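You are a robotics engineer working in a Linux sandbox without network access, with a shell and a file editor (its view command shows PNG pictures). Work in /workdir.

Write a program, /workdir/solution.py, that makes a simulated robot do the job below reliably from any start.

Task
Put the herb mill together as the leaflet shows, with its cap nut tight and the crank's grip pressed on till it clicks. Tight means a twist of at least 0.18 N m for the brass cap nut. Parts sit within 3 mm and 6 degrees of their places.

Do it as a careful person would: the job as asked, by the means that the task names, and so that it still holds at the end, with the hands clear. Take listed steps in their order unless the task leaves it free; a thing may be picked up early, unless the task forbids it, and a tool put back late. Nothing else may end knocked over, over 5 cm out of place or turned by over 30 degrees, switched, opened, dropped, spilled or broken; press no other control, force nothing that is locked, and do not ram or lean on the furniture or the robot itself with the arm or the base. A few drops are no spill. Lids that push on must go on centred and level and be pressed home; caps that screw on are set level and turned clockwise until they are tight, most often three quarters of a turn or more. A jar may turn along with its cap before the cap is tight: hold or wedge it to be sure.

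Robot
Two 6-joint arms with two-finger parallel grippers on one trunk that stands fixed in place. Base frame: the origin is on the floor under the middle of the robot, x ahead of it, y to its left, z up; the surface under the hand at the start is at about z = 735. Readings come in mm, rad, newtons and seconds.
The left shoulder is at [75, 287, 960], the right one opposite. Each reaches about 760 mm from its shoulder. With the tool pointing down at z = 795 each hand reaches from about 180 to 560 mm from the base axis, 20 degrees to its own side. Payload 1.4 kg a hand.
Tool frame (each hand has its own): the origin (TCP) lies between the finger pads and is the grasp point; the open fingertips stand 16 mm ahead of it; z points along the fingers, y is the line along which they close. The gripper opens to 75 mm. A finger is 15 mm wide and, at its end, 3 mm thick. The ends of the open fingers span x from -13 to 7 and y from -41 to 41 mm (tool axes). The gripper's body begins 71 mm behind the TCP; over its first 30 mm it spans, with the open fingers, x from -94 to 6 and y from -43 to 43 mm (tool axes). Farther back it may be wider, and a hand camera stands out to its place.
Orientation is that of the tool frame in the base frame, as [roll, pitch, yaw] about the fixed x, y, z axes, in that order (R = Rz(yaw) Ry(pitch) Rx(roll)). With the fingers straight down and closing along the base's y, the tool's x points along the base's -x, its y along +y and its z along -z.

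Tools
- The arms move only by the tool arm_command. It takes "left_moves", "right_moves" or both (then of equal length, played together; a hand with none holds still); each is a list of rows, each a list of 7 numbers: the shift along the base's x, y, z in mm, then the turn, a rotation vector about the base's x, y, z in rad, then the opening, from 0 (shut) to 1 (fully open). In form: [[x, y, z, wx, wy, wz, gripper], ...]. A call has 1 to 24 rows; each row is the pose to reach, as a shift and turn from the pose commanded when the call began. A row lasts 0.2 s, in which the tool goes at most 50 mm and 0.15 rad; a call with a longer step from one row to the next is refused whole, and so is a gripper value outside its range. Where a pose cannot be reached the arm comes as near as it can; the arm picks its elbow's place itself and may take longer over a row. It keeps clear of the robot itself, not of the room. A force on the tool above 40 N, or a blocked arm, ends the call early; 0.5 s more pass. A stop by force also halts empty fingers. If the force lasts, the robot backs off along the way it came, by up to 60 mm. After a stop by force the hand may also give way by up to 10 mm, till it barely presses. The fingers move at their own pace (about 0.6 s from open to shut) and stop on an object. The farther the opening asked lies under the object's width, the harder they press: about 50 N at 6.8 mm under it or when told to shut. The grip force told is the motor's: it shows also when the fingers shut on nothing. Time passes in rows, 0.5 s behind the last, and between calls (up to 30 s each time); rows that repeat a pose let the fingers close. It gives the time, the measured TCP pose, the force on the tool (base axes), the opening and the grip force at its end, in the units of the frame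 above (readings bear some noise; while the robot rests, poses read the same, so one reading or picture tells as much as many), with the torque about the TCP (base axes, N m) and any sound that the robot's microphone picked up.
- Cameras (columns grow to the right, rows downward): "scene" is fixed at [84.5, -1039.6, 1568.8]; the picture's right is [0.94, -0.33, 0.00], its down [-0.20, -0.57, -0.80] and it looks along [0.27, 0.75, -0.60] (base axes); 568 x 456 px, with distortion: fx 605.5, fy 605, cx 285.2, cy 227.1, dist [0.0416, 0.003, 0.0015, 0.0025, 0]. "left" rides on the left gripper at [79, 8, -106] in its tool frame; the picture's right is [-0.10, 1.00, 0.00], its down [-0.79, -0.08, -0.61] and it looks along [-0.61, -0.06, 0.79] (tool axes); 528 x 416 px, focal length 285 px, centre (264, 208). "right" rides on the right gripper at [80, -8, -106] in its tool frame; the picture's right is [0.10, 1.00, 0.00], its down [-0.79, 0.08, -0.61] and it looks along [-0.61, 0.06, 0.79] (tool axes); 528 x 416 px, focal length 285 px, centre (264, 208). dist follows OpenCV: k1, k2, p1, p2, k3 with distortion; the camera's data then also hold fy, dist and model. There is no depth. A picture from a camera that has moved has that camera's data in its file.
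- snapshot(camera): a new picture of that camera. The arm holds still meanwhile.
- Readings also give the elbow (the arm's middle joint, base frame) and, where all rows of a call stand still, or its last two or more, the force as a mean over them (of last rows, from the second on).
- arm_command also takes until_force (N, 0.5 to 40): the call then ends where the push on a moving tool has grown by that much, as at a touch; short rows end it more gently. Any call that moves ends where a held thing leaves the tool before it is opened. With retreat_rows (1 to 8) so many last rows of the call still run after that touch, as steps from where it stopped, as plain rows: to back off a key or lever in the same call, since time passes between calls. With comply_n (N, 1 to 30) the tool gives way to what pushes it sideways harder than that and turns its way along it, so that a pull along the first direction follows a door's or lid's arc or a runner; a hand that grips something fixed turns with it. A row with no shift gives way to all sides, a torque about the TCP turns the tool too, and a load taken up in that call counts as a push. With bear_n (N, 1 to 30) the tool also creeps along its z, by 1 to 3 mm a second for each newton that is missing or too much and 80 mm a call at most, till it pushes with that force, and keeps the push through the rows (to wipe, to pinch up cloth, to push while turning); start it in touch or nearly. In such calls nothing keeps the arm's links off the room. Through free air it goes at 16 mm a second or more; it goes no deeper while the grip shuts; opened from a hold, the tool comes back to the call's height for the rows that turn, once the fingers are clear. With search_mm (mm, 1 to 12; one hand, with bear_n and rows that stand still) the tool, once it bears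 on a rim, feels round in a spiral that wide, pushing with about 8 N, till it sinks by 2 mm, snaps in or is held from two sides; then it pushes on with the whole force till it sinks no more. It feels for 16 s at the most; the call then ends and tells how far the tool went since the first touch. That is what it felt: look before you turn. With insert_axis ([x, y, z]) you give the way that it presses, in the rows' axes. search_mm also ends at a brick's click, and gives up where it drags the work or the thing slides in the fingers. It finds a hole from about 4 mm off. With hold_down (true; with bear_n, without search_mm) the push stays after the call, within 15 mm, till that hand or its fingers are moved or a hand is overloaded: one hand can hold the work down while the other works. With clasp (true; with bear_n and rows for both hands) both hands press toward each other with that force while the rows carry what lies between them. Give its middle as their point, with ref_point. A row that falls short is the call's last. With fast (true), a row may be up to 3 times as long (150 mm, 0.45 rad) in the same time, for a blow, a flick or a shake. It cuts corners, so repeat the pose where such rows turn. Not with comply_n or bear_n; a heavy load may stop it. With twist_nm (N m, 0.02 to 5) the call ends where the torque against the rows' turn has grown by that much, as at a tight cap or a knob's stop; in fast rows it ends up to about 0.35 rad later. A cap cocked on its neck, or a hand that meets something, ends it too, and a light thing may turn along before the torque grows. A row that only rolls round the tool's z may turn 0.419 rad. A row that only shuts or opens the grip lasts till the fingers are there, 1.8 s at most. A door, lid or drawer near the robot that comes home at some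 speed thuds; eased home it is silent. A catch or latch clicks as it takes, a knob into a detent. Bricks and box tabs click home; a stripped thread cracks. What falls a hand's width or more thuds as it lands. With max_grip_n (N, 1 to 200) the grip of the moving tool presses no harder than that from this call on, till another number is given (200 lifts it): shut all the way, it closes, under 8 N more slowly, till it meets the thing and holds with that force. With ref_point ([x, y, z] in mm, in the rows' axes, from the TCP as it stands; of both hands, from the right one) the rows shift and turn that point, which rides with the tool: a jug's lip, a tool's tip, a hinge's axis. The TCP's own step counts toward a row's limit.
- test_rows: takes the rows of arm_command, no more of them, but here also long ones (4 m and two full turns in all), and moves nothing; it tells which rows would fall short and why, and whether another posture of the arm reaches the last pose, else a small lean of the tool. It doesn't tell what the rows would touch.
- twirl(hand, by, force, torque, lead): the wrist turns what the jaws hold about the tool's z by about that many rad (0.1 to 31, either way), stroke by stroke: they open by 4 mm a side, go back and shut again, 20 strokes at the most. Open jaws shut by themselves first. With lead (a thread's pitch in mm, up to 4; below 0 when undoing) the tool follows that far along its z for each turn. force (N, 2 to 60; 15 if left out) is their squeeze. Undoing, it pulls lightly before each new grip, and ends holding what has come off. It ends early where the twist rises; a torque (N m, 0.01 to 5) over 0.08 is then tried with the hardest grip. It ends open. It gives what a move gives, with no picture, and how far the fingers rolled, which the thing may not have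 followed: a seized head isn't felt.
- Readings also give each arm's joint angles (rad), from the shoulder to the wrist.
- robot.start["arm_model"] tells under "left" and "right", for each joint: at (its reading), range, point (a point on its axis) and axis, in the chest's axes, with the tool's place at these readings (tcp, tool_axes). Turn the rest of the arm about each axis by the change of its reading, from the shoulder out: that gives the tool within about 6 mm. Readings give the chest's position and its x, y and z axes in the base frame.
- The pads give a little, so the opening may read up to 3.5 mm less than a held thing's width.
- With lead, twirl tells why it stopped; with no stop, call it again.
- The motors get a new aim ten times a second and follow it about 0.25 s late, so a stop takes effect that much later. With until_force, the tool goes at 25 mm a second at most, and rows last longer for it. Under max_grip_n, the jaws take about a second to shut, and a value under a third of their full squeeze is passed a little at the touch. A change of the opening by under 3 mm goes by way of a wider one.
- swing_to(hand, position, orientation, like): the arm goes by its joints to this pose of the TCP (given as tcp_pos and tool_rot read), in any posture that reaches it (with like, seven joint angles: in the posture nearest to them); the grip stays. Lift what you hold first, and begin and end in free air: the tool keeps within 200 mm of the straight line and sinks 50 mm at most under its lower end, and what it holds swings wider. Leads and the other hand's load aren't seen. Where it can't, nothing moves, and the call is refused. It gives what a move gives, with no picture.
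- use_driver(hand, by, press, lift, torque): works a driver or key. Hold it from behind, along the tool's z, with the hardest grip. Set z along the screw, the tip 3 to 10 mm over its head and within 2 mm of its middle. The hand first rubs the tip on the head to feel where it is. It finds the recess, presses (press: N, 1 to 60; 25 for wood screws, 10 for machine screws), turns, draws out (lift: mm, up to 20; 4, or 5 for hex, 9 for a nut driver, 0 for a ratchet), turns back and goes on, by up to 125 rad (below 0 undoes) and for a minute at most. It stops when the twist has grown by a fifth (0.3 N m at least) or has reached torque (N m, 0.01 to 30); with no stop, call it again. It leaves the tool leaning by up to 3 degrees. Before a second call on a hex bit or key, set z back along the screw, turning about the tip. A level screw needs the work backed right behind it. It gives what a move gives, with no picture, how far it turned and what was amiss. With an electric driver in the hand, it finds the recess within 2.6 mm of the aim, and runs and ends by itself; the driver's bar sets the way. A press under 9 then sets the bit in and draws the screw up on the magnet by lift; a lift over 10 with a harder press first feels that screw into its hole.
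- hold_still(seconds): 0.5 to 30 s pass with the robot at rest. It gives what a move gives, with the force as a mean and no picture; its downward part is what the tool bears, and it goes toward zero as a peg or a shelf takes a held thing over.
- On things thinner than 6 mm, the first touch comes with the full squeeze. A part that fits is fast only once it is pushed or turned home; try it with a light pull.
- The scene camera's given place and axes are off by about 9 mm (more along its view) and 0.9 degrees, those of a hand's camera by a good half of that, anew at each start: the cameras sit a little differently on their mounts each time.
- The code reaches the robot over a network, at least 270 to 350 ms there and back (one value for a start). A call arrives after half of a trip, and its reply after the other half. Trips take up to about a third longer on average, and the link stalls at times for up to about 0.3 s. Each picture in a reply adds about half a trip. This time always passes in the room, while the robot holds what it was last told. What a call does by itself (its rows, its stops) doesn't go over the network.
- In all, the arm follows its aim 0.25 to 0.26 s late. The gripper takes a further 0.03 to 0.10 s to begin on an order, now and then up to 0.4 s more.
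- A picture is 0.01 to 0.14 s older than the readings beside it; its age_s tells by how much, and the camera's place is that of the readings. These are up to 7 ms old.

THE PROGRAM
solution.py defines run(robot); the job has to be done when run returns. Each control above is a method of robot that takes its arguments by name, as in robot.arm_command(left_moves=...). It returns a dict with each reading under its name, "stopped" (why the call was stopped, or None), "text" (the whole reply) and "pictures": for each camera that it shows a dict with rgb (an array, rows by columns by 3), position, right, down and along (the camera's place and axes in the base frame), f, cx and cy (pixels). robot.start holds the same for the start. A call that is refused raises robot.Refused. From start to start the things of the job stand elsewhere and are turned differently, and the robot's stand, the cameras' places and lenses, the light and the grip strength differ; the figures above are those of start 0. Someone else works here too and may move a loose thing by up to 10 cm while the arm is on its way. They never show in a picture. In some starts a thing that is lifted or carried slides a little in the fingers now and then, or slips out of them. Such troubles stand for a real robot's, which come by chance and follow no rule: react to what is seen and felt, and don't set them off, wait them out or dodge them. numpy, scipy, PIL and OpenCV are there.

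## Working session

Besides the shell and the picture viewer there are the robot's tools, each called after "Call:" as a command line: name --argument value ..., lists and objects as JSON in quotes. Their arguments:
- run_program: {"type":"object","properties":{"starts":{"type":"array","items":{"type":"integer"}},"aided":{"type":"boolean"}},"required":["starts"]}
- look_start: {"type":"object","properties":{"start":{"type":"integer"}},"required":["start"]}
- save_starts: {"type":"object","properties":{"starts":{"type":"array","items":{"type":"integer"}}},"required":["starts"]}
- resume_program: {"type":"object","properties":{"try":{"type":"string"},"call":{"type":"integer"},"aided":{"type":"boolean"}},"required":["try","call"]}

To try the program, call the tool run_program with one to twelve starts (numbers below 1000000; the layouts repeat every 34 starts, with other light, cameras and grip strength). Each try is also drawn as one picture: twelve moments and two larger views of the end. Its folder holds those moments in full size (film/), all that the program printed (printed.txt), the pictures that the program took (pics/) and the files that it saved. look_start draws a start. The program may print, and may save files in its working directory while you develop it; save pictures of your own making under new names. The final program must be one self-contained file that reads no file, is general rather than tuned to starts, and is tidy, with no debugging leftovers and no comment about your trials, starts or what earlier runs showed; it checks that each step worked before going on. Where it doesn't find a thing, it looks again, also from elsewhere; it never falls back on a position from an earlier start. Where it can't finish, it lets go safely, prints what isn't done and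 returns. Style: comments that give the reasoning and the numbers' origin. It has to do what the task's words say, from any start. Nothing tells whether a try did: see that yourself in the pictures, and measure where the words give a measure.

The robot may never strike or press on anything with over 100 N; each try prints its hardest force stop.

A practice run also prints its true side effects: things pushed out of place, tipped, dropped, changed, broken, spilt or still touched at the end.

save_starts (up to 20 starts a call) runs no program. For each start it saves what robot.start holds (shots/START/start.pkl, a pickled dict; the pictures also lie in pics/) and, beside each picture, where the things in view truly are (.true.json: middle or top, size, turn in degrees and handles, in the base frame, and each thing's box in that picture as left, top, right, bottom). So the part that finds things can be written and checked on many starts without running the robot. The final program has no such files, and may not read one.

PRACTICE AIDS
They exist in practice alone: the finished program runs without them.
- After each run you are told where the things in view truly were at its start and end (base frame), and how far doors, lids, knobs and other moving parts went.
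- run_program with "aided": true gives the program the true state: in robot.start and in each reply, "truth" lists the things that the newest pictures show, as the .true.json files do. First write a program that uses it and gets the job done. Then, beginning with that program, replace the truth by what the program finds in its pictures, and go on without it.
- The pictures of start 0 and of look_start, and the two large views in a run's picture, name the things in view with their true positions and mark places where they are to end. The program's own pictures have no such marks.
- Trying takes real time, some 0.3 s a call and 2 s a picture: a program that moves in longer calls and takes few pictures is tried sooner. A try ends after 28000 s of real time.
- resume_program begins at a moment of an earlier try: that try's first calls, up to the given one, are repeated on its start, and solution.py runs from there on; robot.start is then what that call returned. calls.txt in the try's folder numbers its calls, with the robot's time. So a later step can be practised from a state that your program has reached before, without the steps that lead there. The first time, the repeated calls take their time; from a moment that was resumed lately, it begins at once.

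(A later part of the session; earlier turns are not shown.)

```bash
cd /workdir && cat log.sh last.sh dev_head.py mk.py dl.py sh.py
```

```text
# log.sh dirglob from-pattern width [grep -v pattern]
for d in $1; do echo "#### $d"; cat $d/say.txt | sed 's/array//g; s/np.float64//g; s/, \+/,/g; s/\[ \+/[/g; s/  \+/ /g; s/(.TRUE.,(/T/g' | sed -n "/${2:-.}/,\$p" | grep -v "${4:-zzzz}" | cut -c1-${3:-200}; done
d=$(ls -d runs/* | tail -1); echo $d; cat $d/say.txt | sed 's/array//g; s/np.float64//g; s/, \+/,/g' | cut -c1-${1:-260} | tail -${2:-60}


import pickle, time, traceback
np.set_printoptions(precision=1, suppress=True, linewidth=200)
KNOWN = {'t', 'text', 'stopped', 'pictures', 'truth', 'taken'}
class Tap:
    def __init__(s, robot):
        global TAP
        TAP = s; s.r = robot; s.start = STATE['start'] if STATE else robot.start; s.Refused = robot.Refused; s.log = [('start', {}, s.start)]
        s.truth = {t['name']: t for t in robot.start.get('truth', [])}; s.notes = []; s.lines = []; s.states = {}
    def __getattr__(s, name):
        def call(**k):
            try: r = getattr(s.r, name)(**k)
            except s.Refused as e:
                s.log.append((name, k, {'refused': str(e)})); say('REFUSED', name, e); raise
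            s.log.append((name, k, {**r, 'pictures': {h: {**p, 'rgb': None, 'png': cv2.imencode('.png', np.asarray(p['rgb']))[1]} for h, p in r.get('pictures', {}).items() if name == 'snapshot'}}))
            for t in r.get('truth', []): s.truth[t['name']] = t
            odd = [f'{a}: {b}' for a, b in r.items() if a not in KNOWN and not a.startswith(('left_', 'right_', 'chest', 'stops so', 'hardest')) and 'joints allow' not in a]
            if name != 'test_rows' and (r.get('stopped') or odd): say('  !!', name, r.get('stopped'), odd)
            return r
        return call
    def save(s):
        pickle.dump(s.log, open('log.pkl', 'wb')); pickle.dump((s.notes, s.states), open('notes.pkl', 'wb'))
        open('say.txt', 'w').write('\n'.join(s.lines) + '\n')
    def keep(s, key, W):
        s.states[key] = dict(call=len(s.log) - 1, offset=STATE['call'] if STATE else 0, arms=[{k: (v.name if isinstance(v, Part) else v) for k, v in vars(a).items() if k not in ('robot', 'reply')} for a in W.arms],
            things={p.name: t.pose for p, t in W.things.items()}, mounted=[p.name for p in W.mounted], truth=dict(s.truth))
    def restore(s, W, st):
        N = {p.name: p for p in globals().values() if isinstance(p, Part)}
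        for a, d in zip(W.arms, st['arms']): vars(a).update(d); a.held = N.get(a.held); a.read(s.start)
        for n, T in st['things'].items(): W.things[N[n]] = Thing(N[n], T)
        W.mounted = [N[n] for n in st['mounted']]; s.truth = {**st['truth'], **s.truth}
def say(*a):
    TAP.lines.append(f"[{len(TAP.log) - 1}] " + ' '.join(f'{x:.2f}' if isinstance(x, float) else str(x) for x in a))
def note(kind, view, part, T, fit):
    TAP.notes.append(dict(i=len(TAP.log) - 1, hand=view.arm.hand, part=part.name, T=T, pose=fit.pose, share=fit.share, length=fit.length, weight=fit.weight,
        camera=view.camera, tool=view.tool, errors=view.arm.errors, motor=view.motor, held=view.arm.held is part, mount=view.arm.mount, blockers=[([p.name for p in globals().values() if isinstance(p, Part) and p.shape is sh][0], B) for sh, B in view.blockers]))
D6=np.array([1,1,1,57.3,57.3,57.3])
def tpose(t,P): return at(*t['centre'],t['yaw'])@pose(-P.middle)
def true_miss(P):
    if not TAP.truth: return ''
    t,m=TAP.truth[P.name],TAP.truth['mill body']; return 'TRUE',apply(turned(2,-m['yaw']),np.array(t['centre'])-m['centre'])+[0,0,MILL.middle[2]-P.middle[2]-P.seat],wrap(t['yaw']-m['yaw']),t['tilt']
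import sys,glob,pickle,base64
src=''.join(open(f).read() for f in sorted(glob.glob('/workdir/src/*.py')))+open('/workdir/dev_head.py').read()
st='STATE = None\n'
if len(sys.argv)>2:
    d=sorted(glob.glob(sys.argv[2]))[-1]; S=pickle.load(open(d+'/notes.pkl','rb'))[1][sys.argv[3]]; L=pickle.load(open(d+'/log.pkl','rb'))
    last=[r for n,k,r in L[:S['call']+1] if 'left_opening' in r][-1]
    S['start']={**last,'pictures':{h:{k:v for k,v in p.items() if k!='rgb'} for h,p in L[0][2]['pictures'].items()}}
    S['call']+=S.get('offset',0)
    st=f'import base64\nSTATE = pickle.loads(base64.b64decode({base64.b64encode(pickle.dumps(S))!r}))\n'; print(d,'call',S['call'])
open('/workdir/solution.py','w').write(src+st+open(sys.argv[1]).read())
compile(open('/workdir/solution.py').read(),'s','exec')
import glob,os
for f in sorted(glob.glob('/workdir/src/*.py')): exec(compile(open(f).read(),f,'exec'))
from dv import load,snaps,mos
import pickle,time
BYNAME={p.name:p for p in PARTS+[MILL]}
def truth(L):
    T={}
    for n,k,r in L:
        for t in r.get('truth',[]): T[t['name']]=t
    return T
def tpose(t):
    P=BYNAME[t['name']]; T=at(*t['centre'],t['yaw'])
    return T@pose(-P.middle)
def views(L):
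    A={h:Arm(SimpleNamespace(start=L[0][2]),h) for h in BASES}; out=[]
    for i,(n,k,r) in enumerate(L):
        if 'left_opening' in r:
            for a in A.values(): a.read(r)
        if n=='snapshot' and k['camera']!='scene':
            v=View(A[k['camera']],r['pictures'][k['camera']]); v.tag=k.get('tag',''); v.i=i; out.append(v)
    return A,out
def show(v,items,out=400,half=None,text='',gamma=0.7):
    U=[v.project(apply(T,v.outline(sh,T)[0])) for sh,T in items]
    if len(U[0])==0: c=v.centre; half=264
    else: lo,hi=U[0].min(0),U[0].max(0); c=(lo+hi)/2; half=half or (hi-lo).max()/2+12
    k=out/(2*half); M=np.array([[-k,0,out/2+k*(c[0]-0.5)],[0,-k,out/2+k*(c[1]-0.5)]])
    im=cv2.warpAffine(np.ascontiguousarray(v.rgb[:,:,::-1]),M,(out,out),flags=cv2.INTER_CUBIC); im=(255*(im/255.)**gamma).astype(np.uint8)
    for u,col in zip(U,[(0,255,0),(255,255,0),(255,0,255),(0,128,255)]*5):
        for p in u: cv2.circle(im,tuple(np.round((out/2-k*(p-c))*16).astype(int).tolist()),10,col,-1,cv2.LINE_AA,4)
    cv2.putText(im,text,(4,14),0,0.5,(0,255,255),1); return im

ALL={p.name:p for p in globals().values() if isinstance(p,Part)}
class Run:
    def __init__(s,d):
        d=sorted(glob.glob(d))[-1]; s.d=d; s.L=load(d); s.N,s.S=pickle.load(open(d+'/notes.pkl','rb'))
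    def view(s,i):
        n,k,r=s.L[i]; h=k['camera']; st=s.L[0][2]
        a=Arm(SimpleNamespace(start={**st,'pictures':{h:r['pictures'][h]}}),h)
        a.read([x[2] for x in s.L[:i] if 'left_opening' in x[2]][-1])
        ns=[n for n in s.N if n['i']==i]
        if ns: a.errors,a.mount,a.motor=ns[0]['errors'],ns[0]['mount'],ns[0]['motor']
        v=View(a,r['pictures'][h]); v.notes=ns; (vars(v).update(camera=ns[-1]['camera'],tool=ns[-1]['tool']) if ns and 'camera' in ns[-1] else 0); v.truth={t['name']:t for t in r.get('truth',[])}; v.i=i; return v
    def draw(s,i,part=None,half=None,out=420,plain=False,gamma=0.7):
        v=s.view(i); U=[]
        for n in v.notes:
            v.blockers=[(ALL[b].shape,B) for b,B in n['blockers']]; U.append((n['part'],v.project(apply(n['pose'],v.outline(ALL[n['part']].shape,n['pose'])[0])),n))
        sel=[u for u in U if part is None or part in u[0]]
        if sel: n=sel[0][2]; u=v.project(apply(n['pose'],ALL[n['part']].shape.cloud)); u=np.clip(u,0,[528,416]); c=(u.min(0)+u.max(0))/2; half=half or np.ptp(u,axis=0).max()/2+15
        else: c=v.centre; half=half or 264
        k=out/(2*half); M=np.array([[-k,0,out/2+k*(c[0]-0.5)],[0,-k,out/2+k*(c[1]-0.5)]])
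        im=cv2.warpAffine(np.ascontiguousarray(v.rgb[:,:,::-1]),M,(out,out),flags=cv2.INTER_CUBIC); im=(255*(im/255.)**gamma).astype(np.uint8)
        if not plain:
            for (_,u,_),col in zip(U,[(0,255,0),(255,255,0),(255,0,255),(0,128,255)]*5):
                for p in u: cv2.circle(im,tuple(np.round((out/2-k*(p-c))*16).astype(int).tolist()),8,col,-1,cv2.LINE_AA,4)
        cv2.putText(im,f"{i} "+' '.join(f"{u[2]['share']:.2f}" for u in U),(4,14),0,0.5,(0,255,255),1); return im

def world(R,key,cls=None):
    st=R.S[key]; L=R.L; last=[r for n,k,r in L[:st['call']+1] if 'left_opening' in r][-1]
    start={**last,'pictures':L[0][2]['pictures']}
    for p in start['pictures'].values(): p.setdefault('rgb',None)
    W=(cls or Stack)(SimpleNamespace(start=start))
    for a,d in zip(W.arms,st['arms']): vars(a).update(d); a.held=ALL.get(a.held); a.read(start)
    for n,T in st['things'].items(): W.things[ALL[n]]=Thing(ALL[n],T)
    W.mounted=[ALL[n] for n in st['mounted']]; return W
def say(*a): print(*a)
def note(*a): pass
np.set_printoptions(precision=1, suppress=True, linewidth=200)
from dl import *
import sys
ims=[]; cols=3
for arg in sys.argv[1:]:
    if arg.startswith('runs/'): R=Run(arg); continue
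    if arg.startswith('cols='): cols=int(arg[5:]); continue
    p=(arg.split(':')+['','',''])[:4]; ims.append(R.draw(int(p[0]),p[1] or None,float(p[2]) if p[2] else None,plain=bool(p[3])))
mos(ims,'v/a.png',cols)
```

```bash
cd /workdir && ls -la runs/039_start0 runs/038* runs/010_start0 | head -60; sh log.sh 'runs/039_start0' . 210
```

```text
runs/010_start0:
total 9200
drwxr-xr-x  2 agent agent    4096 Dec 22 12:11 .
drwxr-xr-x 71 agent agent    4096 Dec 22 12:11 ..
-rw-r--r--  1 agent agent    1057 Jan  1  1970 calls.txt
-rw-r--r--  1 agent agent 1208752 Jan  1  1970 film.png
-rw-r--r--  1 agent agent 8175228 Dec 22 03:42 log.pkl
-rw-r--r--  1 agent agent     746 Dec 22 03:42 printed.txt
-rw-r--r--  1 agent agent   15373 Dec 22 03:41 solution.py

runs/038_start0:
total 20608
drwxr-xr-x  2 agent agent     4096 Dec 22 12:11 .
drwxr-xr-x 71 agent agent     4096 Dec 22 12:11 ..
-rw-r--r--  1 agent agent     3858 Jan  1  1970 calls.txt
-rw-r--r--  1 agent agent  1210352 Jan  1  1970 film.png
-rw-r--r--  1 agent agent 19667058 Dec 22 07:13 log.pkl
-rw-r--r--  1 agent agent    99237 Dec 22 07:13 notes.pkl
-rw-r--r--  1 agent agent      301 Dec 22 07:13 printed.txt
-rw-r--r--  1 agent agent     2935 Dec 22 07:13 say.txt
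-rw-r--r--  1 agent agent    96614 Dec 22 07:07 solution.py

runs/038_start21:
total 36872
drwxr-xr-x  2 agent agent     4096 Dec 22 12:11 .
drwxr-xr-x 71 agent agent     4096 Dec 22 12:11 ..
-rw-r--r--  1 agent agent     9064 Jan  1  1970 calls.txt
-rw-r--r--  1 agent agent  1180683 Jan  1  1970 film.png
-rw-r--r--  1 agent agent 36168253 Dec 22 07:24 log.pkl
-rw-r--r--  1 agent agent   266429 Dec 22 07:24 notes.pkl
-rw-r--r--  1 agent agent      301 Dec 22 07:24 printed.txt
-rw-r--r--  1 agent agent     6423 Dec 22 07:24 say.txt
-rw-r--r--  1 agent agent    96614 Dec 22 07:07 solution.py

runs/038_start5:
total 30496
drwxr-xr-x  2 agent agent     4096 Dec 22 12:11 .
drwxr-xr-x 71 agent agent     4096 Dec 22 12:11 ..
-rw-r--r--  1 agent agent     6747 Jan  1  1970 calls.txt
-rw-r--r--  1 agent agent  1226403 Jan  1  1970 film.png
-rw-r--r--  1 agent agent 29698172 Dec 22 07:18 log.pkl
-rw-r--r--  1 agent agent   167959 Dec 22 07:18 notes.pkl
-rw-r--r--  1 agent agent      301 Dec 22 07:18 printed.txt
-rw-r--r--  1 agent agent     5121 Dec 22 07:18 say.txt
-rw-r--r--  1 agent agent    96614 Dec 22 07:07 solution.py

runs/038_start7:
total 28716
drwxr-xr-x  2 agent agent     4096 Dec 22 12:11 .
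drwxr-xr-x 71 agent agent     4096 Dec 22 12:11 ..
-rw-r--r--  1 agent agent     7446 Jan  1  1970 calls.txt
-rw-r--r--  1 agent agent  1244226 Jan  1  1970 film.png
-rw-r--r--  1 agent agent 27901775 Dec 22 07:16 log.pkl
-rw-r--r--  1 agent agent   128125 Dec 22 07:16 notes.pkl
-rw-r--r--  1 agent agent      301 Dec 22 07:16 printed.txt
-rw-r--r--  1 agent agent     7512 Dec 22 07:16 say.txt
-rw-r--r--  1 agent agent    96614 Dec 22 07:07 solution.py

runs/039_start0:
total 1824
#### runs/039_start0
[33] cal 9 [2.3 3.1 1.8 1.2 2.2 1.7 1.1 2.2 2.4]
[33] station [345. 80. 744.] ['brass screen']
[33] == brass screen right lean 0 final True 0.00 [330.7 -144. 744. ]
[48] before closing [0. -0.3 0.1 -0.7 1.3 0.1]
[49] closed 15.90 17.60 50.30
[51] in hand 0.6505302 [-0.2 -0.3 -0. 0.4 0. 0. ]
[53] over [1.8 2.6 -22.8 0.4 0. -0. ] [-0.7 1. 1.4]
[56] set down [-0.4 -0.6 0.3 -0.1 -0.3 0. ] [0.2 -1.3 6.5]
[59] == mill body right lean 20 final True 2.00 [345. 80. 744.]
[71] before closing [1.3 1.2 -0.5 -0.1 0.2 -0.2]
[72] closed 7.60 8.20 49.90
[73] lifted [2.1 1.3 4.7 0.4 -0.6 0. ] [0.9 1.3 -16.6] [-0.1 -106.9 -65.4 -9.3 10.7 -2.7] [0. -85.4 -49.3 -20.5 10.3 -1.7]
[74] in hand 0.8466882 [-0.4 0.1 0. -0.1 -0.2 -0. ]
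[75] over [5.3 -0. -33.8 0.1 -1. 0.1] [4.6 6.9 -13.5]
[78] set down [1.9 -1.1 -4.3 -0.5 -0. -0.1] [-0.6 -1.4 -8.2]
[84] mill [339.6 79.8 744.3] -159.32 {'name': 'mill body','centre': [336.0,79.0,786.0],'size': [140.0,140.0,84.0],'yaw': -159.0,'tilt': 0,'foot_top_z': [744.0,828.0]}
[84] == brass screen right lean 10 final True 1.00 [340.4 79.5 802.1]
[95] before closing [0.3 1. 1. 0.7 -0.6 0. ]
[96] closed 16.10 17.60 49.70
[98] in hand 0.68233603 [0.1 -0.4 0.1 0.3 0.2 -0.2]
[105] aim [-1.6 1.5 32.7 0.4 -0.8 0. ] [-0.3 -1.6] {'body': 83,'reen': 65} T[-2.8,1.1,32. ]),31.0,1)
[109] aim [-2. 0.1 34.2 -0.3 -0.6 0. ] [-0.2 -0.3] {'body': 82,'reen': 69} T[-2.2,-0.2,33. ]),31.0,1)
[115] pressed [0.1 -0.5 2. -1.4 -0.4 0. ] [1.8 2.9 4.9] T[-0.9,0.4,0. ]),30.0,1)
[120] seated? brass screen [0.3 0.2 0.9 0.2 -0.8 -0. ] 0.718503 T[0.,0.,0.]),30.0,0)
[120] == ring burr left lean 30 final True 3.00 [339.8 80.9 807.7]
[133] before closing [1. 0.2 1.4 -0. -0.2 0.2]
[134] closed 54.60 55.60 49.60
[136] in hand 0.7966899 [0.1 0.1 0.1 -0. -0. -0. ]
[143] aim [1. -0.1 18.4 -0. 0.1 0. ] [-1.9 0.8] {'body': 84,'reen': 95,'burr': 88} T[-0.9,0.4,17.8]),179.0,2)
[150] aim [1.3 -2.5 19.2 -0.4 0. -0. ] [0.3 -0.4] {'body': 83,'reen': 92,'burr': 84} T[-1.2,2.6,18.8]),179.0,2)
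[155] pressed [0.5 -0.7 0.2 -2.5 -0.8 -0. ] [-0.2 0.7 6.9] T[-0.9,0.4,0.8]),179.0,2)
[160] seated? ring burr [0.4 0. -0.2 -0.3 0.4 -0. ] 0.88053805 T[-0.9,0.4,-0.2]),-180.0,0)
[160] == cone burr left lean -10 final True 4.45 [339.9 76.9 816.1]
[170] before closing [0.6 0. -0.4 0.5 0.3 0.2]
[171] closed 10.90 12 50.00
[173] in hand 0.5182513 [-0.5 -0.1 -0.5 -0. -0.2 -0. ]
[182] aim [3.8 0.8 27.9 0.9 -0.4 -0. ] [-0.4 -2.6] {'body': 93,'burr': 76} T[2. ,2.4,27.7]),60.0,2)
[189] aim [3.9 1.4 27.2 1. -1.3 0. ] [0.5 -2.2] {'body': 95,'burr': 64} T[-0.2,2.2,28.7]),60.0,2)
[192] aim [2.5 1.7 28.5 0.7 -1.1 -0. ] [-0.5 -0.8] {'body': 95,'burr': 69} T[-0.6,1.3,29.7]),60.0,2)
[196] aim [1.2 2.7 15.1 1.3 0.1 -0. ] [1.7 1. ] {'body': 94,'burr': 67} T[-1.5,1.7,17.7]),60.0,2)
[199] aim [0.6 1.4 14.8 1.1 0.2 -0. ] [0.4 0.4] {'body': 94,'burr': 70} T[-0.9,0.4,17.7]),60.0,2)
[204] pressed [1. -1.5 -2.3 -0.5 0.1 0. ] [-0.7 -1.7 2.9] T[0. ,0. ,0.7]),60.0,1)
[209] seated? cone burr [-0.4 0.2 1.5 -0.1 0.1 -0. ] 0.84681046 T[-0.9,0.4,-0.3]),60.0,0)
[209] == red hopper left lean 10 final True 1.72 [341.1 78.2 822.9]
[220] before closing [0.6 -0. 0.3 -0.2 0.2 0.1]
[221] closed 2.50 2.50 49.90
[223] SLID [-1.4 -2.6 0.5 0.5 1.2 4. ] 0.42969853 0.80218804
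[223] in hand 0.80218804 [-2.9 -0.3 0.1 0.1 0.1 -2.3]
[233] aim [0.7 -2. 18.4 0. -0.7 -0. ] [0. 0.6] {'body': 79,'burr': 81,'pper': 81} T[-2.2,-0.2,18. ]),-149.0,1)
[238] pressed [-0.3 0. 1. -2.1 1.6 -0. ] [0.4 0.2 5.7] T[-0.4,-0.9,1. ]),-149.0,2)
[243] seated? red hopper [-0.1 0.9 0. -0.7 0.4 -0. ] 0.856531 T[-0.4,-0.9,-0. ]),-149.0,0)
[243] == hopper lid right lean 20 final True 2.00 [342.1 78.8 866.6]
[247] TROUBLE the hopper lid is not where it was
[251] LOST {'name': 'hopper lid','centre': [605.0,-278.0,748.0],'size': [95.0,95.0,25.0],'yaw': 162.0,'tilt': 0,'foot_top_z': [735.0,760.0]}
[251] == hopper lid right lean 20 final True 2.00 [342.1 78.8 866.6]
[264] before closing [0.6 -0.2 1.3 0.4 -0.2 -0.1]
[265] closed 24.60 25.30 49.80
[267] in hand 0.74350226 [-0.1 -0.4 -0. 0.1 -0.1 -0.1]
[275] SLID [-0.6 -0.1 -0.3 1.5 0. -2.9] 0.69181854 0.8780905
[276] aim [-1. 0.2 44.5 -1.7 -0.6 0. ] [-0.4 -1. ] {'body': 87,'burr': 63,'pper': 81,' lid': 87} T[-0.9,0.4,44.8]),-35.0,1)
[282] aim [-0.3 0. 39.2 -1.9 -1.3 0. ] [0.1 -0.3] {'body': 89,'burr': 77,'pper': 78,' lid': 82} T[0. ,0. ,39.8]),-35.0,1)
[289] pressed [0.8 0.1 0.9 -0.5 1.2 0. ] [-0.1 0. 4.4] T[-0.4,-0.9,0.8]),-33.0,1)
[293] stack not seen right 0.42659003 2303.54
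[294] seated? hopper lid [0.6 -0.6 1. -0. 0.3 -0. ] 0.8292057 T[-1.3,-0.6,-0.2]),-33.0,0)
[294] == white spacer left lean 0 final True 0.96 [341.7 79.8 893.9]
[305] before closing [0. 0. 0.3 0.5 -0.3 0.1]
[306] closed 20.70 22 49.90
[308] in hand 0.88409 [0.2 0. 0.2 -0.1 -0.1 -0. ]
[317] aim [-2.1 0.7 18.7 -1.9 -1.3 -0. ] [-0.7 -2.1] {'body': 82,'burr': 66,'pper': 64,' lid': 85,'acer': 78} T[-2.2,-0.2,23.2]),-136.0,1)
[321] aim [0.3 -1.1 18.9 -2.5 -2.3 0. ] [0.3 0.7] {'body': 83,'burr': 61,'pper': 63,' lid': 88,'acer': 75} T[-4.5,-0.4,23.2]),-136.0,0)
[324] stack not seen left 0.5375154 2306.16
[325] aim [-0.2 -0.4 17.8 -2.3 -2.4 0. ] [-0.1 -0. ] {'body': 83,'burr': 67,'pper': 59,' lid': 82,'acer': 75} T[-3.5,-0.8,22.2]),-136.0,0)
[329] pressed [-0.3 -0.1 16.7 -2.1 -0.9 -0. ] [-2.9 1.9 8.6] T[-5.7,-1. ,22.2]),-133.0,2)
[333] aim [0.6 -1.1 23.6 -0.9 0.1 0. ] [-0.4 1.4] {'body': 92,'burr': 72,'pper': 62,' lid': 86,'acer': 74} T[-5.7,-1. ,25.2]),-131.0,4)
[335] stack not seen left 0.5438235 2308.53
[336] aim [0.2 -1.6 23.5 -1. 0.9 0. ] [0.1 1.1] {'body': 90,'burr': 69,'pper': 62,' lid': 87,'acer': 78} T[-5.4,-0.1,24.2]),-131.0,4)
[340] aim [-0.2 -1.5 22.8 -0.4 1.9 -0. ] [0.3 0.6] {'body': 87,'burr': 64,'pper': 65,' lid': 88,'acer': 74} T[-4.1,0.5,24.2]),-131.0,5)
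[343] aim [-0.5 -1.3 22.3 -0.6 2.1 -0. ] [0.2 0.2] {'body': 89,'burr': 69,'pper': 65,' lid': 87,'acer': 74} T[-4.1,0.5,24.2]),-131.0,5)
[348] pressed [-0.9 0.7 -1.4 -0.3 -1.3 -0. ] [1.4 -1. 6.4] T[-1.3,-0.6,1.2]),-129.0,3)
[353] seated? white spacer [1. -1.2 1. -5.2 -3.9 0. ] 0.7883212 T[-1.3,-0.6,0.2]),-129.0,0)
[353] TROUBLE the white spacer does not sit in its place
[359] LOST {'name': 'white spacer','centre': [338.0,80.0,899.0],'size': [22.0,22.0,14.0],'yaw': 72.0,'tilt': 0,'foot_top_z': [892.0,906.0]}
[359] == white spacer left lean 10 final True 3.89 [344.3 81.7 894.9]
[375] before closing [0.2 -0. -1. 0.1 1. 0.1]
[376] closed 20.40 22 50.30
[378] in hand 0.90354466 [0.1 0.1 0.2 0. 0.2 -0. ]
[382] stack not seen right 0.5367379 1772.53
[386] stack not seen right 0.5404652 1853.39
[386] aim [0.1 -0.3 19.2 -1.1 -0.5 -0. ] [-0.5 -0.1] {'body': 85,'burr': 67,'pper': 60,' lid': 77,'acer': 92} T[-0.7,-1.9,20.2]),155.0,2)
[391] pressed [0.5 -1. -1.1 1.8 -0.4 -0. ] [2.3 -1.8 6.3] T[-0.4,-0.9,0.2]),154.0,1)
[396] seated? white spacer [0.2 -1.4 -2. 3.7 0. -0. ] 0.8490504 T[-0.4,-0.9,0.2]),153.0,0)
[405] square 0 7.00
[407] TROUBLE no hand can take the crank from where it lies to where it belongs
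[411] LOST {'name': 'crank','centre': [205.0,-70.0,753.0],'size': [90.0,24.0,26.0],'yaw': 105.0,'tilt': 18,'foot_top_z': [734.0,773.0]}
[420] square 0 7.40
[422] TROUBLE no hand can take the crank from where it lies to where it belongs
[426] LOST {'name': 'crank','centre': [205.0,-70.0,753.0],'size': [90.0,24.0,26.0],'yaw': 105.0,'tilt': 18,'foot_top_z': [734.0,773.0]}
[432] square 0 6.90
[434] TROUBLE no hand can take the crank from where it lies to where it belongs
[438] LOST {'name': 'crank','centre': [205.0,-70.0,753.0],'size': [90.0,24.0,26.0],'yaw': 105.0,'tilt': 18,'foot_top_z': [734.0,773.0]}
[448] square 0 7.00
[450] TROUBLE no hand can take the crank from where it lies to where it belongs
[454] LOST {'name': 'crank','centre': [205.0,-70.0,753.0],'size': [90.0,24.0,26.0],'yaw': 105.0,'tilt': 18,'foot_top_z': [734.0,773.0]}
[461] square 0 6.80
[463] TROUBLE no hand can take the crank from where it lies to where it belongs
[467] LOST {'name': 'crank','centre': [205.0,-70.0,753.0],'size': [90.0,24.0,26.0],'yaw': 105.0,'tilt': 18,'foot_top_z': [734.0,773.0]}
[479] square 0 7.20
[481] TROUBLE no hand can take the crank from where it lies to where it belongs
[485] LOST {'name': 'crank','centre': [205.0,-70.0,753.0],'size': [90.0,24.0,26.0],'yaw': 105.0,'tilt': 18,'foot_top_z': [734.0,773.0]}
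[485] st
 return action()
 File "solution.py",line 1640,in put_crank
 arm,goal = self.bring(CRANK)
 ~~~~~~~~~~^^^^^^^
 File "solution.py",line 1581,in bring
 arm,T = self.fetch(part,[self.place_of(part,0)],how.hover - part.seat,allowed)
 ~~~~~~~~~~^^^^^^^^^^^^^^^^^^^^^^^^^^^^^^^^^^^^^^^^^^^^^^^^^^^^^^^^^^^^^^^^
 File "solution.py",line 1343,in fetch
 hop = plan_hop(self.room,part,goals,rise,self.mounted,allowed,shun)
 File "solution.py",line 1170,in plan_hop
 raise Trouble(f"no hand can take the {part.name} from where it lies to where it belongs")
<run_path>.Trouble: no hand can take the crank from where it lies to where it belongs
```

```bash
cd /workdir && cat src/j_stack.py
```

```text
# ---------------------------------------------------------------------------
# The stack on the mill. One camera can't tell a part that is higher from one that is nearer,
# so the idle hand watches from the side.
# ---------------------------------------------------------------------------

def step(parent, play, tilt, gate, hover, floor=None, offset=(0, 0)):
    """parent: what guides a part; play and tilt: how loosely (mm, degrees). Heights of the part's
    underside in the mill: where it meets its guide, where it is brought to, and where it
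    comes to rest at first, if that isn't its seat."""
    return SimpleNamespace(parent=parent, play=play, tilt=tilt, gate=gate, hover=hover, floor=floor, offset=offset)


STEPS = {SCREEN: step(MILL, 0.3, 0.5, 83.6, 98), RING: step(MILL, 0.3, 0.5, 73.6, 95),
         CONE: step(MILL, 0.4, 1.0, 83.6, 102), HOPPER: step(RING, 0.5, 0.7, 91.2, 195),
         LID: step(CONE, 0.25, 1.0, 161.6, 196), SPACER: step(CONE, 0.35, 1.5, 161.6, 196),
         CRANK: step(CONE, 1.0, 8.0, 168.6, 196), NUT: step(CONE, 0.5, 2.0, 182.6, 197, 177.5),
         GRIP: step(CRANK, 0.5, 2.0, 187, 202, offset=(PIN, 0)), BOX: step(MILL, 0.8, 1.0, 11, 32, offset=(0, -49.6))}


RING_TOP = RING.seat + 30.4     # the cone has this mouth to pass before it meets its post


class Stack(Hands):
    def place_of(self, part, yaw=None, height=None):
        """Where a part sits on its guide, or is on its way there; `yaw` counts from the guide's."""
        guide = self.things[STEPS[part].parent].pose
        yaw = yaw_of(inv(guide) @ self.things[part].pose) if yaw is None else yaw
        return guide @ at(*STEPS[part].offset, (part.seat if height is None else height) - STEPS[part].parent.seat, yaw)

    def miss_of(self, part):
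        """How a part lies against its place, in the place's axes (mm, degrees)."""
        return gap(inv(self.place_of(part)) @ self.things[part].pose, np.eye(4)) * np.r_[1, 1, 1, np.degrees([1, 1, 1])]

    def move_stack(self, T):
        by = gap(T @ inv(self.things[MILL].pose), np.eye(4))
        for part in self.mounted:
            self.things[part].pose = nudged(np.eye(4), by) @ self.things[part].pose

    def measure(self, arms, unsure=None):
        """Refines the poses of the mill, the parts on it and the part in the first arm's hand from a
        picture of each arm, by least squares. The second camera's own place is left open; the
        `unsure` part may sit wrongly. Gives the share of each part's outline that was seen to fit."""
        worker, held = arms[0], arms[0].held
        parts = list(self.mounted) + [held] * bool(held)
        terms, shares = [], {}

        def add(weight, offset, pull=np.zeros(6), robust=False, **blocks):
            rows = np.zeros((6, 6 * len(parts) + 6))
            for index, block in blocks.values():
                rows[:, 6 * index:6 * index + 6] += block
            terms.append((rows, weight, weight @ offset - pull, offset, robust))

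        sightings = []
        for arm in arms:
            view = self.look(arm)
            if held:
                self.things[held].pose = worker.tool @ worker.hold
            other = self.arms[arm is self.arms[0]]
            view.add_hand(other)
            view.blockers = [(thing.part.shape, thing.pose) for thing in self.things.values() if thing.part not in (*self.mounted, BOARD)]
            mill = self.things[MILL].pose
            stack = Group([(part.shape, inv(mill) @ self.things[part].pose) for part in self.mounted if part is not unsure])
            fit = view.seek(stack, mill, spread(6, 6, 1.2, 2), 30, (-8, 0, 8))
            if fit.share > 0.55 and fit.length > 150:
                if arm is worker:
                    self.move_stack(fit.pose)
                else:
                    by = mill @ inv(fit.pose)
                    view.camera, view.tool = by @ view.camera, by @ view.tool
            else:
                say("stack not seen", arm.hand, fit.share, fit.length)
            for part in parts:
                T = self.things[part].pose
                if part is held and arm is worker:
                    fit = self.in_hand(arm, view)
                elif part is held or part is unsure:
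                    fit = self.match(view, part, T, spread(2.5, 2.5, 3, 3), 6 if part is held else 10)
                else:
                    fit = self.match(view, part, T, spread(1.2, 1.0, 0.5 if part is MILL else 1 + STEPS[part].tilt, 2), 4)
                if fit.length > (200 if part is MILL else 2.5 * min(part.radius, 40)):
                    shares[part] = max(shares.get(part, 0), fit.share)
                    if fit.share > 0.55:
                        sightings.append((part, fit, arm is not worker))

        for part, fit, aside in sightings:
            T = self.things[part].pose
            add(fit.weight * min(1, (fit.share - 0.45) / 0.3), gap(T, fit.pose), fit.pull, True, own=(parts.index(part), np.eye(6)),
                camera=(len(parts), aside * lever(self.things[MILL].pose, T)))
        add(spread(3, 3, 1, 1), np.zeros(6), own=(len(parts), np.eye(6)))
        for k, part in enumerate(parts):
            T = self.things[part].pose
            if part is MILL or part is held:
                add(hold_known(worker, 1.2) if part is held else spread(3, 3, 1, 1), np.zeros(6), own=(k, np.eye(6)))
            else:
                how = STEPS[part]
                known = spread(5, 8, 10, 5) if part is unsure else spread(how.play, 0.3 + how.tilt / 4, how.tilt, 5)
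                add(known, gap(T, self.place_of(part)), own=(k, np.eye(6)),
                    guide=(parts.index(how.parent), -lever(self.things[how.parent].pose, T)))
        change = np.zeros(6 * len(parts) + 6)
        for _ in range(6):
            trust = [1 / (1 + robust * (rows @ change + offset) @ weight @ (rows @ change + offset) / 12)
                     for rows, weight, _, offset, robust in terms]
            change = -np.linalg.solve(sum(t * rows.T @ weight @ rows for t, (rows, weight, *_) in zip(trust, terms)),
                                      sum(t * rows.T @ pull for t, (rows, _, pull, *_) in zip(trust, terms)))
        for part, own in zip(parts, change.reshape(-1, 6)):
            self.things[part].pose = nudged(self.things[part].pose, own)
        if held:
            worker.hold = nudged(np.eye(4), gap(inv(worker.tool) @ self.things[held].pose, np.eye(4)))
        return shares

    def watch(self, worker, target, postures):
        """Brings the idle hand to where it sees a point from the side, clear of the working
        arm in these postures. Gives the arms whose cameras are of use."""
        arm = self.arms[worker is self.arms[0]]
        turn, dip, far = np.array(list(itertools.product(range(-75, 76, 15), (15, 25, 35, 45), (240, 270, 310, 360)))).T
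        yaw = heading(target - arm.base) + turn
        tools = tool_at([0, 0, 0], yaw, 60 - dip)
        sight = (turned(2, yaw) @ turned(1, dip))[:, :3, 0]
        joints = inverse(arm.base, shifted(tools, target - far[:, None] * sight - apply(tools, arm.mount[:3, 3])))
        square_on = np.abs(np.cos(np.radians(yaw - heading(worker.tool[:3, :3] @ worker.mount[:3, 2]))))
        cost = np.where(arm.slack(joints) > 0.12, far / 60 + np.abs(dip - 25) / 15 + 5 * square_on ** 2, np.inf)
        arm.grip = 1.0
        for k in np.argsort(cost)[:np.isfinite(cost).sum()]:
            # The robot keeps its arms up to 50 mm farther apart than the spheres do.
            if all(self.room.clearance(arm, joints[k], 75, other=posture) > 12
                   and apart(arm_spheres(arm, joints[k], 75), arm_spheres(worker, posture)) > 60 for posture in postures):
                try:
                    self.go(arm, joints[k])
                    return [worker, arm]
                except Trouble:
                    if arm.adrift:
                        self.park(arm)
        return [worker]

    def height_of(self, arm):
        """Of the held part's underside, in the mill."""
        return (inv(self.place_of(arm.held, 0, 0)) @ arm.tool @ arm.hold)[2, 3]

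    def approach(self, arm, goal):
        """Brings the held part over its guide, and the other hand to watch. goal: the part's pose
        at a height. Gives the arms whose cameras are of use."""
        part, how = arm.held, STEPS[arm.held]
        self.go(arm, inverse(arm.base, goal(how.hover) @ inv(arm.hold)))
        lowest = inverse(arm.base, goal(part.seat) @ inv(arm.hold))
        arms = self.watch(arm, goal(how.gate + 10)[:3, 3], [arm.joints, lowest])
        self.measure(arms)
        return arms

    def line_up(self, arms, goal, gate, within=0.6, nose=np.zeros(3)):
        """Sets the wrist so that the shoulder's arc will lead the held part's nose through the gate."""
        arm = arms[0]
        arm.poise(goal(gate) @ inv(arm.hold), apply(arm.hold, nose), 6)
        for _ in range(4):
            shares = self.measure(arms)
            point, target = apply(arm.hold, nose), apply(goal(gate), nose)
            joints, rates = arm.steered(point, target)
            say("aim", self.miss_of(arm.held), (joints - arm.joints)[3:5] * rates[3:5], {p.name[-4:]: int(100 * s) for p, s in shares.items()}, true_miss(arm.held))
            if norm((joints - arm.joints)[3:5] * rates[3:5]) < within:
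                break
            if apply(arm.tool, point)[2] < target[2] + 2.5:
                arm.dip(point, target[2] + 6)
            arm.take_aim(point, target)
        return point, target

    def press(self, arm, goal, floor):
        """Lowers the held part till it comes to rest. It goes in steps of 13 mm, so that the soft
        arm presses with under 10 N where it hangs."""
        height = np.inf
        while self.height_of(arm) < height - 4:
            height = self.height_of(arm)
            arm.line(goal(max(height - 13, floor - 7)) @ inv(arm.hold), 3, free=False)

    def feel_key(self, arm, goal):
        """Turns a part that rests on its lugs or its square a little each way till it drops in.
        Steps of 7 degrees can't skip the 9 degrees of play."""
        seat = arm.held.seat
        for turn in (7, -7, 14, -14):
            height = self.height_of(arm)
            arm.line(goal(seat - 3) @ turned(2, turn) @ inv(arm.hold), 2.5, free=False)
            say("key", turn, height - seat, self.height_of(arm) - seat, true_miss(arm.held))
            if self.height_of(arm) < max(height - 2.5, seat + 2.5):
                arm.hold = arm.hold @ turned(2, -turn)
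                return self.press(arm, goal, seat)

    def thread(self, arms, goal):
        """Lowers the held part to where it comes to rest. Where it hangs, it is lifted and aimed
        anew; if it hangs there again, it is aimed a little to each side in turn."""
        arm = arms[0]
        part, how = arm.held, STEPS[arm.held]
        floor, gate, aside = how.floor or part.seat, how.gate, np.zeros(3)
        if how.hover - gate > 25:
            arm.line(goal(gate + 16) @ inv(arm.hold), 5)
        for count in range(8):
            if part is CONE and self.height_of(arm) > RING_TOP - 3:
                self.line_up(arms, goal, RING_TOP, 1.2)
                arm.line(goal(gate + 3) @ inv(arm.hold), 3, free=False)
            point, target = self.line_up(arms, lambda height: shifted(goal(height), aside), gate)
            arm.dip(point, target[2] - 5, free=False)
            self.press(arm, goal, floor)
            self.measure(arms)
            say("pressed", self.miss_of(part), arm.force, true_miss(part))
            if part in (RING, CRANK) and 4 < self.height_of(arm) - floor < 9.5:
                self.feel_key(arm, goal)
                self.measure(arms)
            height = self.height_of(arm)
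            if abs(height - floor) < 3 and norm(self.miss_of(part)[:2]) < 3:
                return
            gate = np.clip(height, floor + 3, how.gate)
            aside = apply(turned(2, 137 * count), (1.5 * (count > 0), 0, 0))
            arm.line(goal(max(gate, height) + 8) @ inv(arm.hold), 4, free=False)
        raise Trouble(f"the {part.name} does not go down to its seat")

    def is_seated(self, arms, part):
        shares = self.measure(arms, part)
        miss = self.miss_of(part)
        say("seated?", part.name, miss, shares.get(part, 0), true_miss(part))
        return shares.get(part, 0) > 0.55 and norm(miss[:2]) < 3 and abs(miss[2]) < 3 + STEPS[part].tilt / 3 and norm(miss[3:5]) < 3 + 2 * STEPS[part].tilt

    def bring(self, part, allowed=True):
        """Fetches a part. Gives the arm, and the part's pose over its seat at a height."""
        how = STEPS[part]
        allowed = allowed & np.array([grip.seats for grip in part.grips])
        arm, T = self.fetch(part, [self.place_of(part, 0)], how.hover - part.seat, allowed)
        yaw = yaw_of(inv(self.things[how.parent].pose) @ T)
        return arm, lambda height: self.place_of(part, yaw, height)

    def leave(self, arms):
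        part = arms[0].held
        self.let_go(arms[0], overlap(part))
        self.mounted.append(part)
        if not self.is_seated(arms, part):
            raise Trouble(f"the {part.name} does not sit in its place")

    def put_on(self, part):
        arm, goal = self.bring(part)
        arms = self.approach(arm, goal)
        self.thread(arms, goal)
        self.leave(arms)
```

```bash
cd /workdir && cat src/i_hands.py src/h_plan.py
```

```text
# ---------------------------------------------------------------------------
# Handling: looking, picking and setting down.
# ---------------------------------------------------------------------------

def lever(source, to):
    """Turns a nudge about one pose's origin into the same nudge about another's."""
    out = np.eye(6)
    out[:3, 3:] = np.cross(to[:3, 3] - source[:3, 3], np.eye(3))
    return out


def hold_known(arm, doubt):
    """A held part can slide along the pads by `doubt` mm and swivel about the line between them,
    but hardly move otherwise."""
    axes = np.kron(np.eye(2), arm.tool[:3, :3].T) @ lever(arm.tool @ arm.hold, arm.tool @ pose(PADS))
    return axes.T @ np.diag(np.r_[doubt, 0.5, doubt, np.radians([1, 1.5 * doubt, 1 + doubt])] ** -2.0) @ axes


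def loosen(fit, part):
    """Half hidden by the fingers, a part's distance and tilt come out wrong by up to 3 mm and 2
    degrees, and alike each time. This doubt is added to the fit's own."""
    middle = fit.pose @ pose(part.middle)
    sight = unit(middle[:3, 3] - fit.view.eye)
    doubt = np.linalg.inv(spread(0.1, 0.1, 2, 2))
    doubt[:3, :3] += 3 ** 2 * np.outer(sight, sight)
    share = np.linalg.inv(np.eye(6) + fit.weight @ lever(middle, fit.pose) @ doubt @ lever(middle, fit.pose).T)
    fit.weight, fit.pull = share @ fit.weight, share @ fit.pull
    return fit


class Hands:
    def __init__(self, robot):
        self.robot = robot
        self.arms = [Arm(robot, hand) for hand in BASES]
        self.room = Room(self.arms)
        self.things = self.room.things
        self.mounted = []
        self.shunned = {}       # per part, further costs of the holds that have been tried

    def look(self, arm):
        return View(arm, self.robot.snapshot(camera=arm.hand)["pictures"][arm.hand])

    def go(self, arm, joints, skip=()):
        """Takes an arm through free air to these joint angles, with the other one out of its way."""
        if np.isnan(joints).any():
            raise Trouble("a pose is out of reach")
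        if arm.adrift:
            arm.resync()
        if not arm.follow(self.room.route(arm, joints, (arm.held, *skip)), 30 if arm.held else 42):
            raise Trouble("the arm was stopped on its way")

    def park(self, arm):
        if norm(arm.joints - park_of(arm)) > 0.15:
            self.go(arm, park_of(arm))

    def match(self, view, part, T, known, reach=0, depths=(0,), beside=None, expected=None):
        """Fits a part in a picture, near the pose T, with all other things as possible blockers."""
        view.blockers = [(other.shape, thing.pose) for other, thing in self.things.items()
                         if other not in (part, BOARD) and (beside is None or other in beside)]
        fit = view.seek(part.shape, T, known, reach, depths, expected)
        note("match", view, part, T, fit)
        return fit

    def relocate(self, arm, part, reach, doubt):
        """Measures a loose part anew, from where the hand is. Its height is known best from
        the ground it lies on, and so is its tilt where that ground is flat."""
        thing, view = self.things[part], self.look(arm)
        flat = self.room.is_flat(part, thing.pose) and self.room.height(part, thing.pose) < 12
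        expected = self.room.rested(part, thing.pose) if flat else pose(thing.pose[:3, 3] * [1, 1, 0] + thing.guess[2, 3] * UP, thing.guess[:3, :3])
        known = spread(max(doubt, 4), 2.5, 0.7 if flat else 6, 8 if len(part.spins) < 24 or tilt_of(expected) > 60 else 0.5)
        fit = self.match(view, part, thing.pose, known, reach, np.linspace(-doubt, doubt, 5), expected=expected)
        if fit.share < 0.45:
            raise Trouble(f"the {part.name} is not where it was")
        thing.pose = fit.pose

    def in_hand(self, arm, view):
        """Measures how the part sits between the fingers. That it has slid by more than a
        millimetre is believed only if its outline then fits clearly better."""
        part, T, known = arm.held, view.tool @ arm.hold, hold_known(arm, 0.8)
        slid = self.match(view, part, T, hold_known(arm, 5), 14, beside=self.mounted)
        fit = self.match(view, part, T, known, beside=self.mounted)
        if slid.share > max(0.6, fit.share + 0.13):
            say("SLID", gap(slid.pose, T) * D6, fit.share, slid.share)
            fit, known = slid, hold_known(arm, 5)
        loosen(fit, part)
        if fit.share > 0.5:
            T = nudged(T, np.linalg.solve(fit.weight + known, fit.weight @ gap(fit.pose, T) + fit.pull))
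        arm.hold, self.things[part].pose = nudged(np.eye(4), gap(inv(view.tool) @ T, np.eye(4))), T
        return fit

    def pick(self, part, hop):
        arm, thing = hop.arm, self.things[part]
        self.park(self.arms[arm is self.arms[0]])
        arm.grip = 1.0
        self.go(arm, inverse(arm.base, thing.pose @ hop.grasp @ at(z=-70)))
        self.relocate(arm, part, 40, 12)
        tool = thing.pose @ hop.grasp
        if np.isinf(pose_costs(self.room, arm, [[tool]], open_for(hop.grip) - 2, (part,)))[0]:
            return False
        arm.grip = open_for(hop.grip) / 75
        tool = thing.pose @ hop.grasp
        arm.line(shifted(tool, overlap(part, thing.pose) * way_out(tool)))
        self.relocate(arm, part, 12, 2)
        tool = thing.pose @ hop.grasp
        arm.poise(tool, PADS, 8)
        self.relocate(arm, part, 8, 1)
        arm.touch_down(thing.pose @ hop.grasp, PADS)
        self.relocate(arm, part, 8, 1)
        say("before closing", gap(thing.pose @ hop.grasp, arm.tool) * [1, 1, 1, 57, 57, 57])
        arm.set_grip(0, max_grip_n=200)
        say("closed", arm.opening, hop.grip.width, arm.reply[arm.hand + "_gripper_force"])
        if not hop.grip.width - 5 < arm.opening < hop.grip.width + 3:
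            raise Trouble(f"the fingers missed the {part.name}")
        # The fingers bring the part to their middle.
        hold = inv(arm.tool) @ thing.pose
        arm.width = arm.opening
        arm.held, arm.hold = part, shifted(hold, -apply(hold @ hop.grasp, PADS) * [0, 1, 0])
        before, lifted = arm.hold, shifted(arm.tool, (25 + part.weight) * UP)
        arm.load = part.weight
        arm.line(lifted, 6 if arm.load else 10, free=not arm.load)
        if arm.load:
            say("lifted", gap(lifted, arm.tool) * D6, arm.force, (arm.aim - arm.motor - arm.drag.mean(0)) * 1000, arm.borne * 1000)
        fit = self.in_hand(arm, self.look(arm))
        say("in hand", fit.share, gap(arm.hold, before) * [1, 1, 1, 57, 57, 57])
        return True

    def let_go(self, arm, rise):
        part = arm.held
        self.things[part].pose = arm.tool @ arm.hold
        arm.load = 0.0
        arm.ease()
        arm.set_grip(min(75, arm.opening + 12))
        arm.held = None
        arm.line(shifted(arm.tool, rise * way_out(arm.tool)), 10, free=False)

    def set_down(self, arm, T):
        part = arm.held
        self.go(arm, inverse(arm.base, shifted(T, (25 + part.weight) * UP) @ inv(arm.hold)))
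        say("over", gap(T, arm.tool @ arm.hold) * [1, 1, 1, 57, 57, 57], arm.force)
        self.in_hand(arm, self.look(arm))
        arm.line(shifted(T, (12 + part.weight) * UP) @ inv(arm.hold), 6)
        arm.line(shifted(T, -7 * UP) @ inv(arm.hold), 3, free=False)
        say("set down", gap(T, arm.tool @ arm.hold) * [1, 1, 1, 57, 57, 57], arm.force)
        self.let_go(arm, overlap(part, T))
        self.things[part] = Thing(part, self.room.rested(part, self.things[part].pose))

    def put_aside(self, arm):
        """Sets the held part down on the handiest free place."""
        part = arm.held
        stops = np.array([T @ spin for T in stops_for(self.room, part) for spin in part.spins[::2]])
        tools = stops @ inv(arm.hold)
        kept = self.things.pop(part)
        cost = pose_costs(self.room, arm, [tools, shifted(tools, 35 * UP)], min(75, arm.opening + 12))
        self.things[part] = kept
        if np.isinf(cost.min()):
            raise Trouble(f"there is no free place for the {part.name}")
        self.set_down(arm, stops[(cost + norm(gap(tools, arm.tool)[:, 3:])).argmin()])

    def fetch(self, part, goals, rise, allowed=True):
        """Takes a part in a hold that suits one of the goal poses, setting it down on the way
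        as often as that needs. Gives the arm and that pose."""
        for _ in range(6):
            self.find(part)
            shun = self.shunned.setdefault(part, np.zeros((2, len(part.spins), len(part.grips))))
            hop = plan_hop(self.room, part, goals, rise, self.mounted, allowed, shun)
            # Should this hold fail, the next try will be from another side.
            side, spin, k = hop.choice
            shun[side] += 1.5 * np.exp(-norm(gap(part.spins[:, None] @ np.array([grip.tool for grip in part.grips]),
                                                 hop.grasp)[..., 3:]) ** 2 / 0.3)
            say("==", part.name, hop.arm.hand, "lean", hop.grip.lean, "final", hop.final, hop.cost, hop.to[:3, 3])
            if not self.pick(part, hop):
                continue
            shun[:] = 0
            off = gap(hop.arm.hold @ hop.grasp @ pose(PADS), pose(PADS))
            if hop.final and norm(off[:3]) < 4 and norm(off[3:]) < np.radians(6):
                return hop.arm, hop.to
            self.put_aside(hop.arm) if hop.final else self.set_down(hop.arm, hop.to)
        raise Trouble(f"the {part.name} does not sit well in the fingers")


# ---------------------------------------------------------------------------
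# Planning: which arm holds a part in which way, and where it changes its hold if no
# single hold suits both ends.
# ---------------------------------------------------------------------------

def way_out(tool):
    """Upward, within the plane of the fingers."""
    closing = tool[..., :3, 1]
    return unit(UP - closing * closing[..., 2:])


def park_of(arm):
    return inverse(arm.base, tool_at((200, 1.03 * arm.base[1], 1000)))


def open_for(grip):
    return min(75.0, grip.width + 16)


def pose_costs(room, arm, stations, opening, snug=(), load=None):
    """How awkward it is for an arm to pass through tool poses (one stack for each station on
    the way); infinite where it can't. Near a joint's end or another thing it costs more."""
    joints = inverse(arm.base, np.array(stations))
    slack = arm.slack(joints).min(0)
    cost = np.full(slack.shape, np.inf)
    good = slack > 0.07
    if good.any():
        parked = park_of(room.arms[arm is room.arms[0]])
        free = np.min([room.clearance(arm, each[good], opening, load, snug, other=parked) for each in joints], 0)
        cost[good] = np.where(free > 0, 12 * np.maximum(0.3 - slack[good], 0) + 0.3 * np.maximum(12 - free, 0), np.inf)
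    return cost


def hold_costs(room, part, T, rise, picking, snug=()):
    """The cost of each hold [arm, spin, grip] on a part at pose T, with the hand coming down
    from `rise` above. To pick, it also needs a look from farther back."""
    thing = room.things[part]
    kept, thing.pose = thing.pose, T
    tools = T @ part.spins[:, None] @ np.array([grip.tool for grip in part.grips])
    openings = np.array([open_for(grip) for grip in part.grips])
    costs = np.zeros((2,) + tools.shape[:2])
    for k, arm in enumerate(room.arms):
        for opening in set(openings):
            some = tools[:, openings == opening]
            stations = [some, shifted(some, rise * way_out(some))] + [some @ at(z=-70)] * picking
            costs[k][:, openings == opening] = pose_costs(room, arm, stations, opening, (part, *snug))
        if picking:
            sight = np.linspace(apply(tools, arm.mount[:3, 3]), apply(T, part.balance), 14)[2:-1]
            others = [other for other in room.things if other not in (part, BOARD)]
            costs[k] += 4 * (np.minimum(room.fixed_distance(sight), room.distance(sight, others, 10)).min(0) < 6)
    thing.pose = kept
    return costs + np.abs([grip.lean for grip in part.grips]) / 20


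def overlap(part, T=np.eye(4)):
    """How far the hand rises till its fingers are clear of a part."""
    return np.ptp(apply(T, part.shape.cloud)[:, 2]) * 0.6 + 12


def free_spots(room, part, count=5):
    """Level places with room around them, spread over the board, the handiest first."""
    board = room.things[BOARD].pose
    size = min(part.radius, 85)
    spots = apply(board, [(x, y, 9) for x in span(size - 140, 140 - size, 15) for y in span(-330, 330, 20)])
    others = [other for other in room.things if other not in (part, BOARD)]
    free = np.min([room.distance(spots + UP * z, others, 150) for z in (2, 25, 110)], 0) - size
    fittings = apply(board, [(-27, 313, 9), (-72, -243, 9), (-72, -301, 9)])
    free = np.minimum(np.minimum(free, norm(spots[:, None] - fittings).min(1) - size - 15), spots[:, 0] - size - 175)
    if room.reserved is not None and part is not MILL:
        free = np.minimum(free, norm(spots - room.reserved[:3, 3]) - size - 110)
    cost = np.where(free > 8, np.abs(spots[:, 0] - 330) + 0.4 * np.abs(spots[:, 1]) + 4 * np.maximum(50 - free, 0), np.inf)
    found = []
    while len(found) < count and np.isfinite(cost.min()):
        found.append(spots[cost.argmin()])
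        cost[norm(spots - found[-1]) < 100] = np.inf
    return found


def stops_for(room, part):
    """Poses in which a part may be set down on its way: upright, or lying as it lies now."""
    now = pose(turn=room.things[part].pose[:3, :3])
    turns = [turned(2, yaw) for yaw in range(0, 360 // len(part.spins), 30)]
    if tilt_of(now) > 60:
        turns += [turned(2, yaw) @ now for yaw in range(0, 360, 30)]
    return [room.rested(part, pose(spot) @ turn @ pose(-part.middle)) for spot in free_spots(room, part) for turn in turns]


HOP = 7.0       # setting a part down once more costs as much as a very awkward hold


def plan_hop(room, part, goals, rise, snug=(), allowed=True, shun=0.0):
    """The first hop of the cheapest way to bring a part to one of the goal poses. shun: further
    costs of the holds, for those that have failed."""
    now = room.things[part].pose
    start = hold_costs(room, part, now, overlap(part, now), True) + shun
    ends = [(T, np.where(allowed, hold_costs(room, part, T, rise, False, snug), np.inf)) for T in goals]
    value = [0.0] * len(ends)
    if min((start.min(1) + cost.min(1)).min() for _, cost in ends) > HOP:
        ends += [(T, hold_costs(room, part, T, overlap(part, T), True)) for T in stops_for(room, part)]
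        best = np.array([cost.min(1) for _, cost in ends])
        value = np.where(np.arange(len(ends)) < len(goals), 0, np.inf)
        for _ in range(4):
            onward = (best + value[:, None, None]).min(0)
            value = np.minimum(value, (best + onward).min((1, 2)) + HOP)
    totals = np.array([start.min(1) + cost.min(1) + rest for (_, cost), rest in zip(ends, value)])
    if not np.isfinite(totals.min()):
        raise Trouble(f"no hand can take the {part.name} from where it lies to where it belongs")
    end, side, k = np.unravel_index(totals.argmin(), totals.shape)
    T, cost = ends[end]
    first, last = part.spins[start[side, :, k].argmin()], part.spins[cost[side, :, k].argmin()]
    grip = part.grips[k]
    return SimpleNamespace(arm=room.arms[side], grip=grip, grasp=first @ grip.tool, to=T @ last @ inv(first),
                           final=end < len(goals), cost=totals.min(), choice=(side, start[side, :, k].argmin(), k))
```

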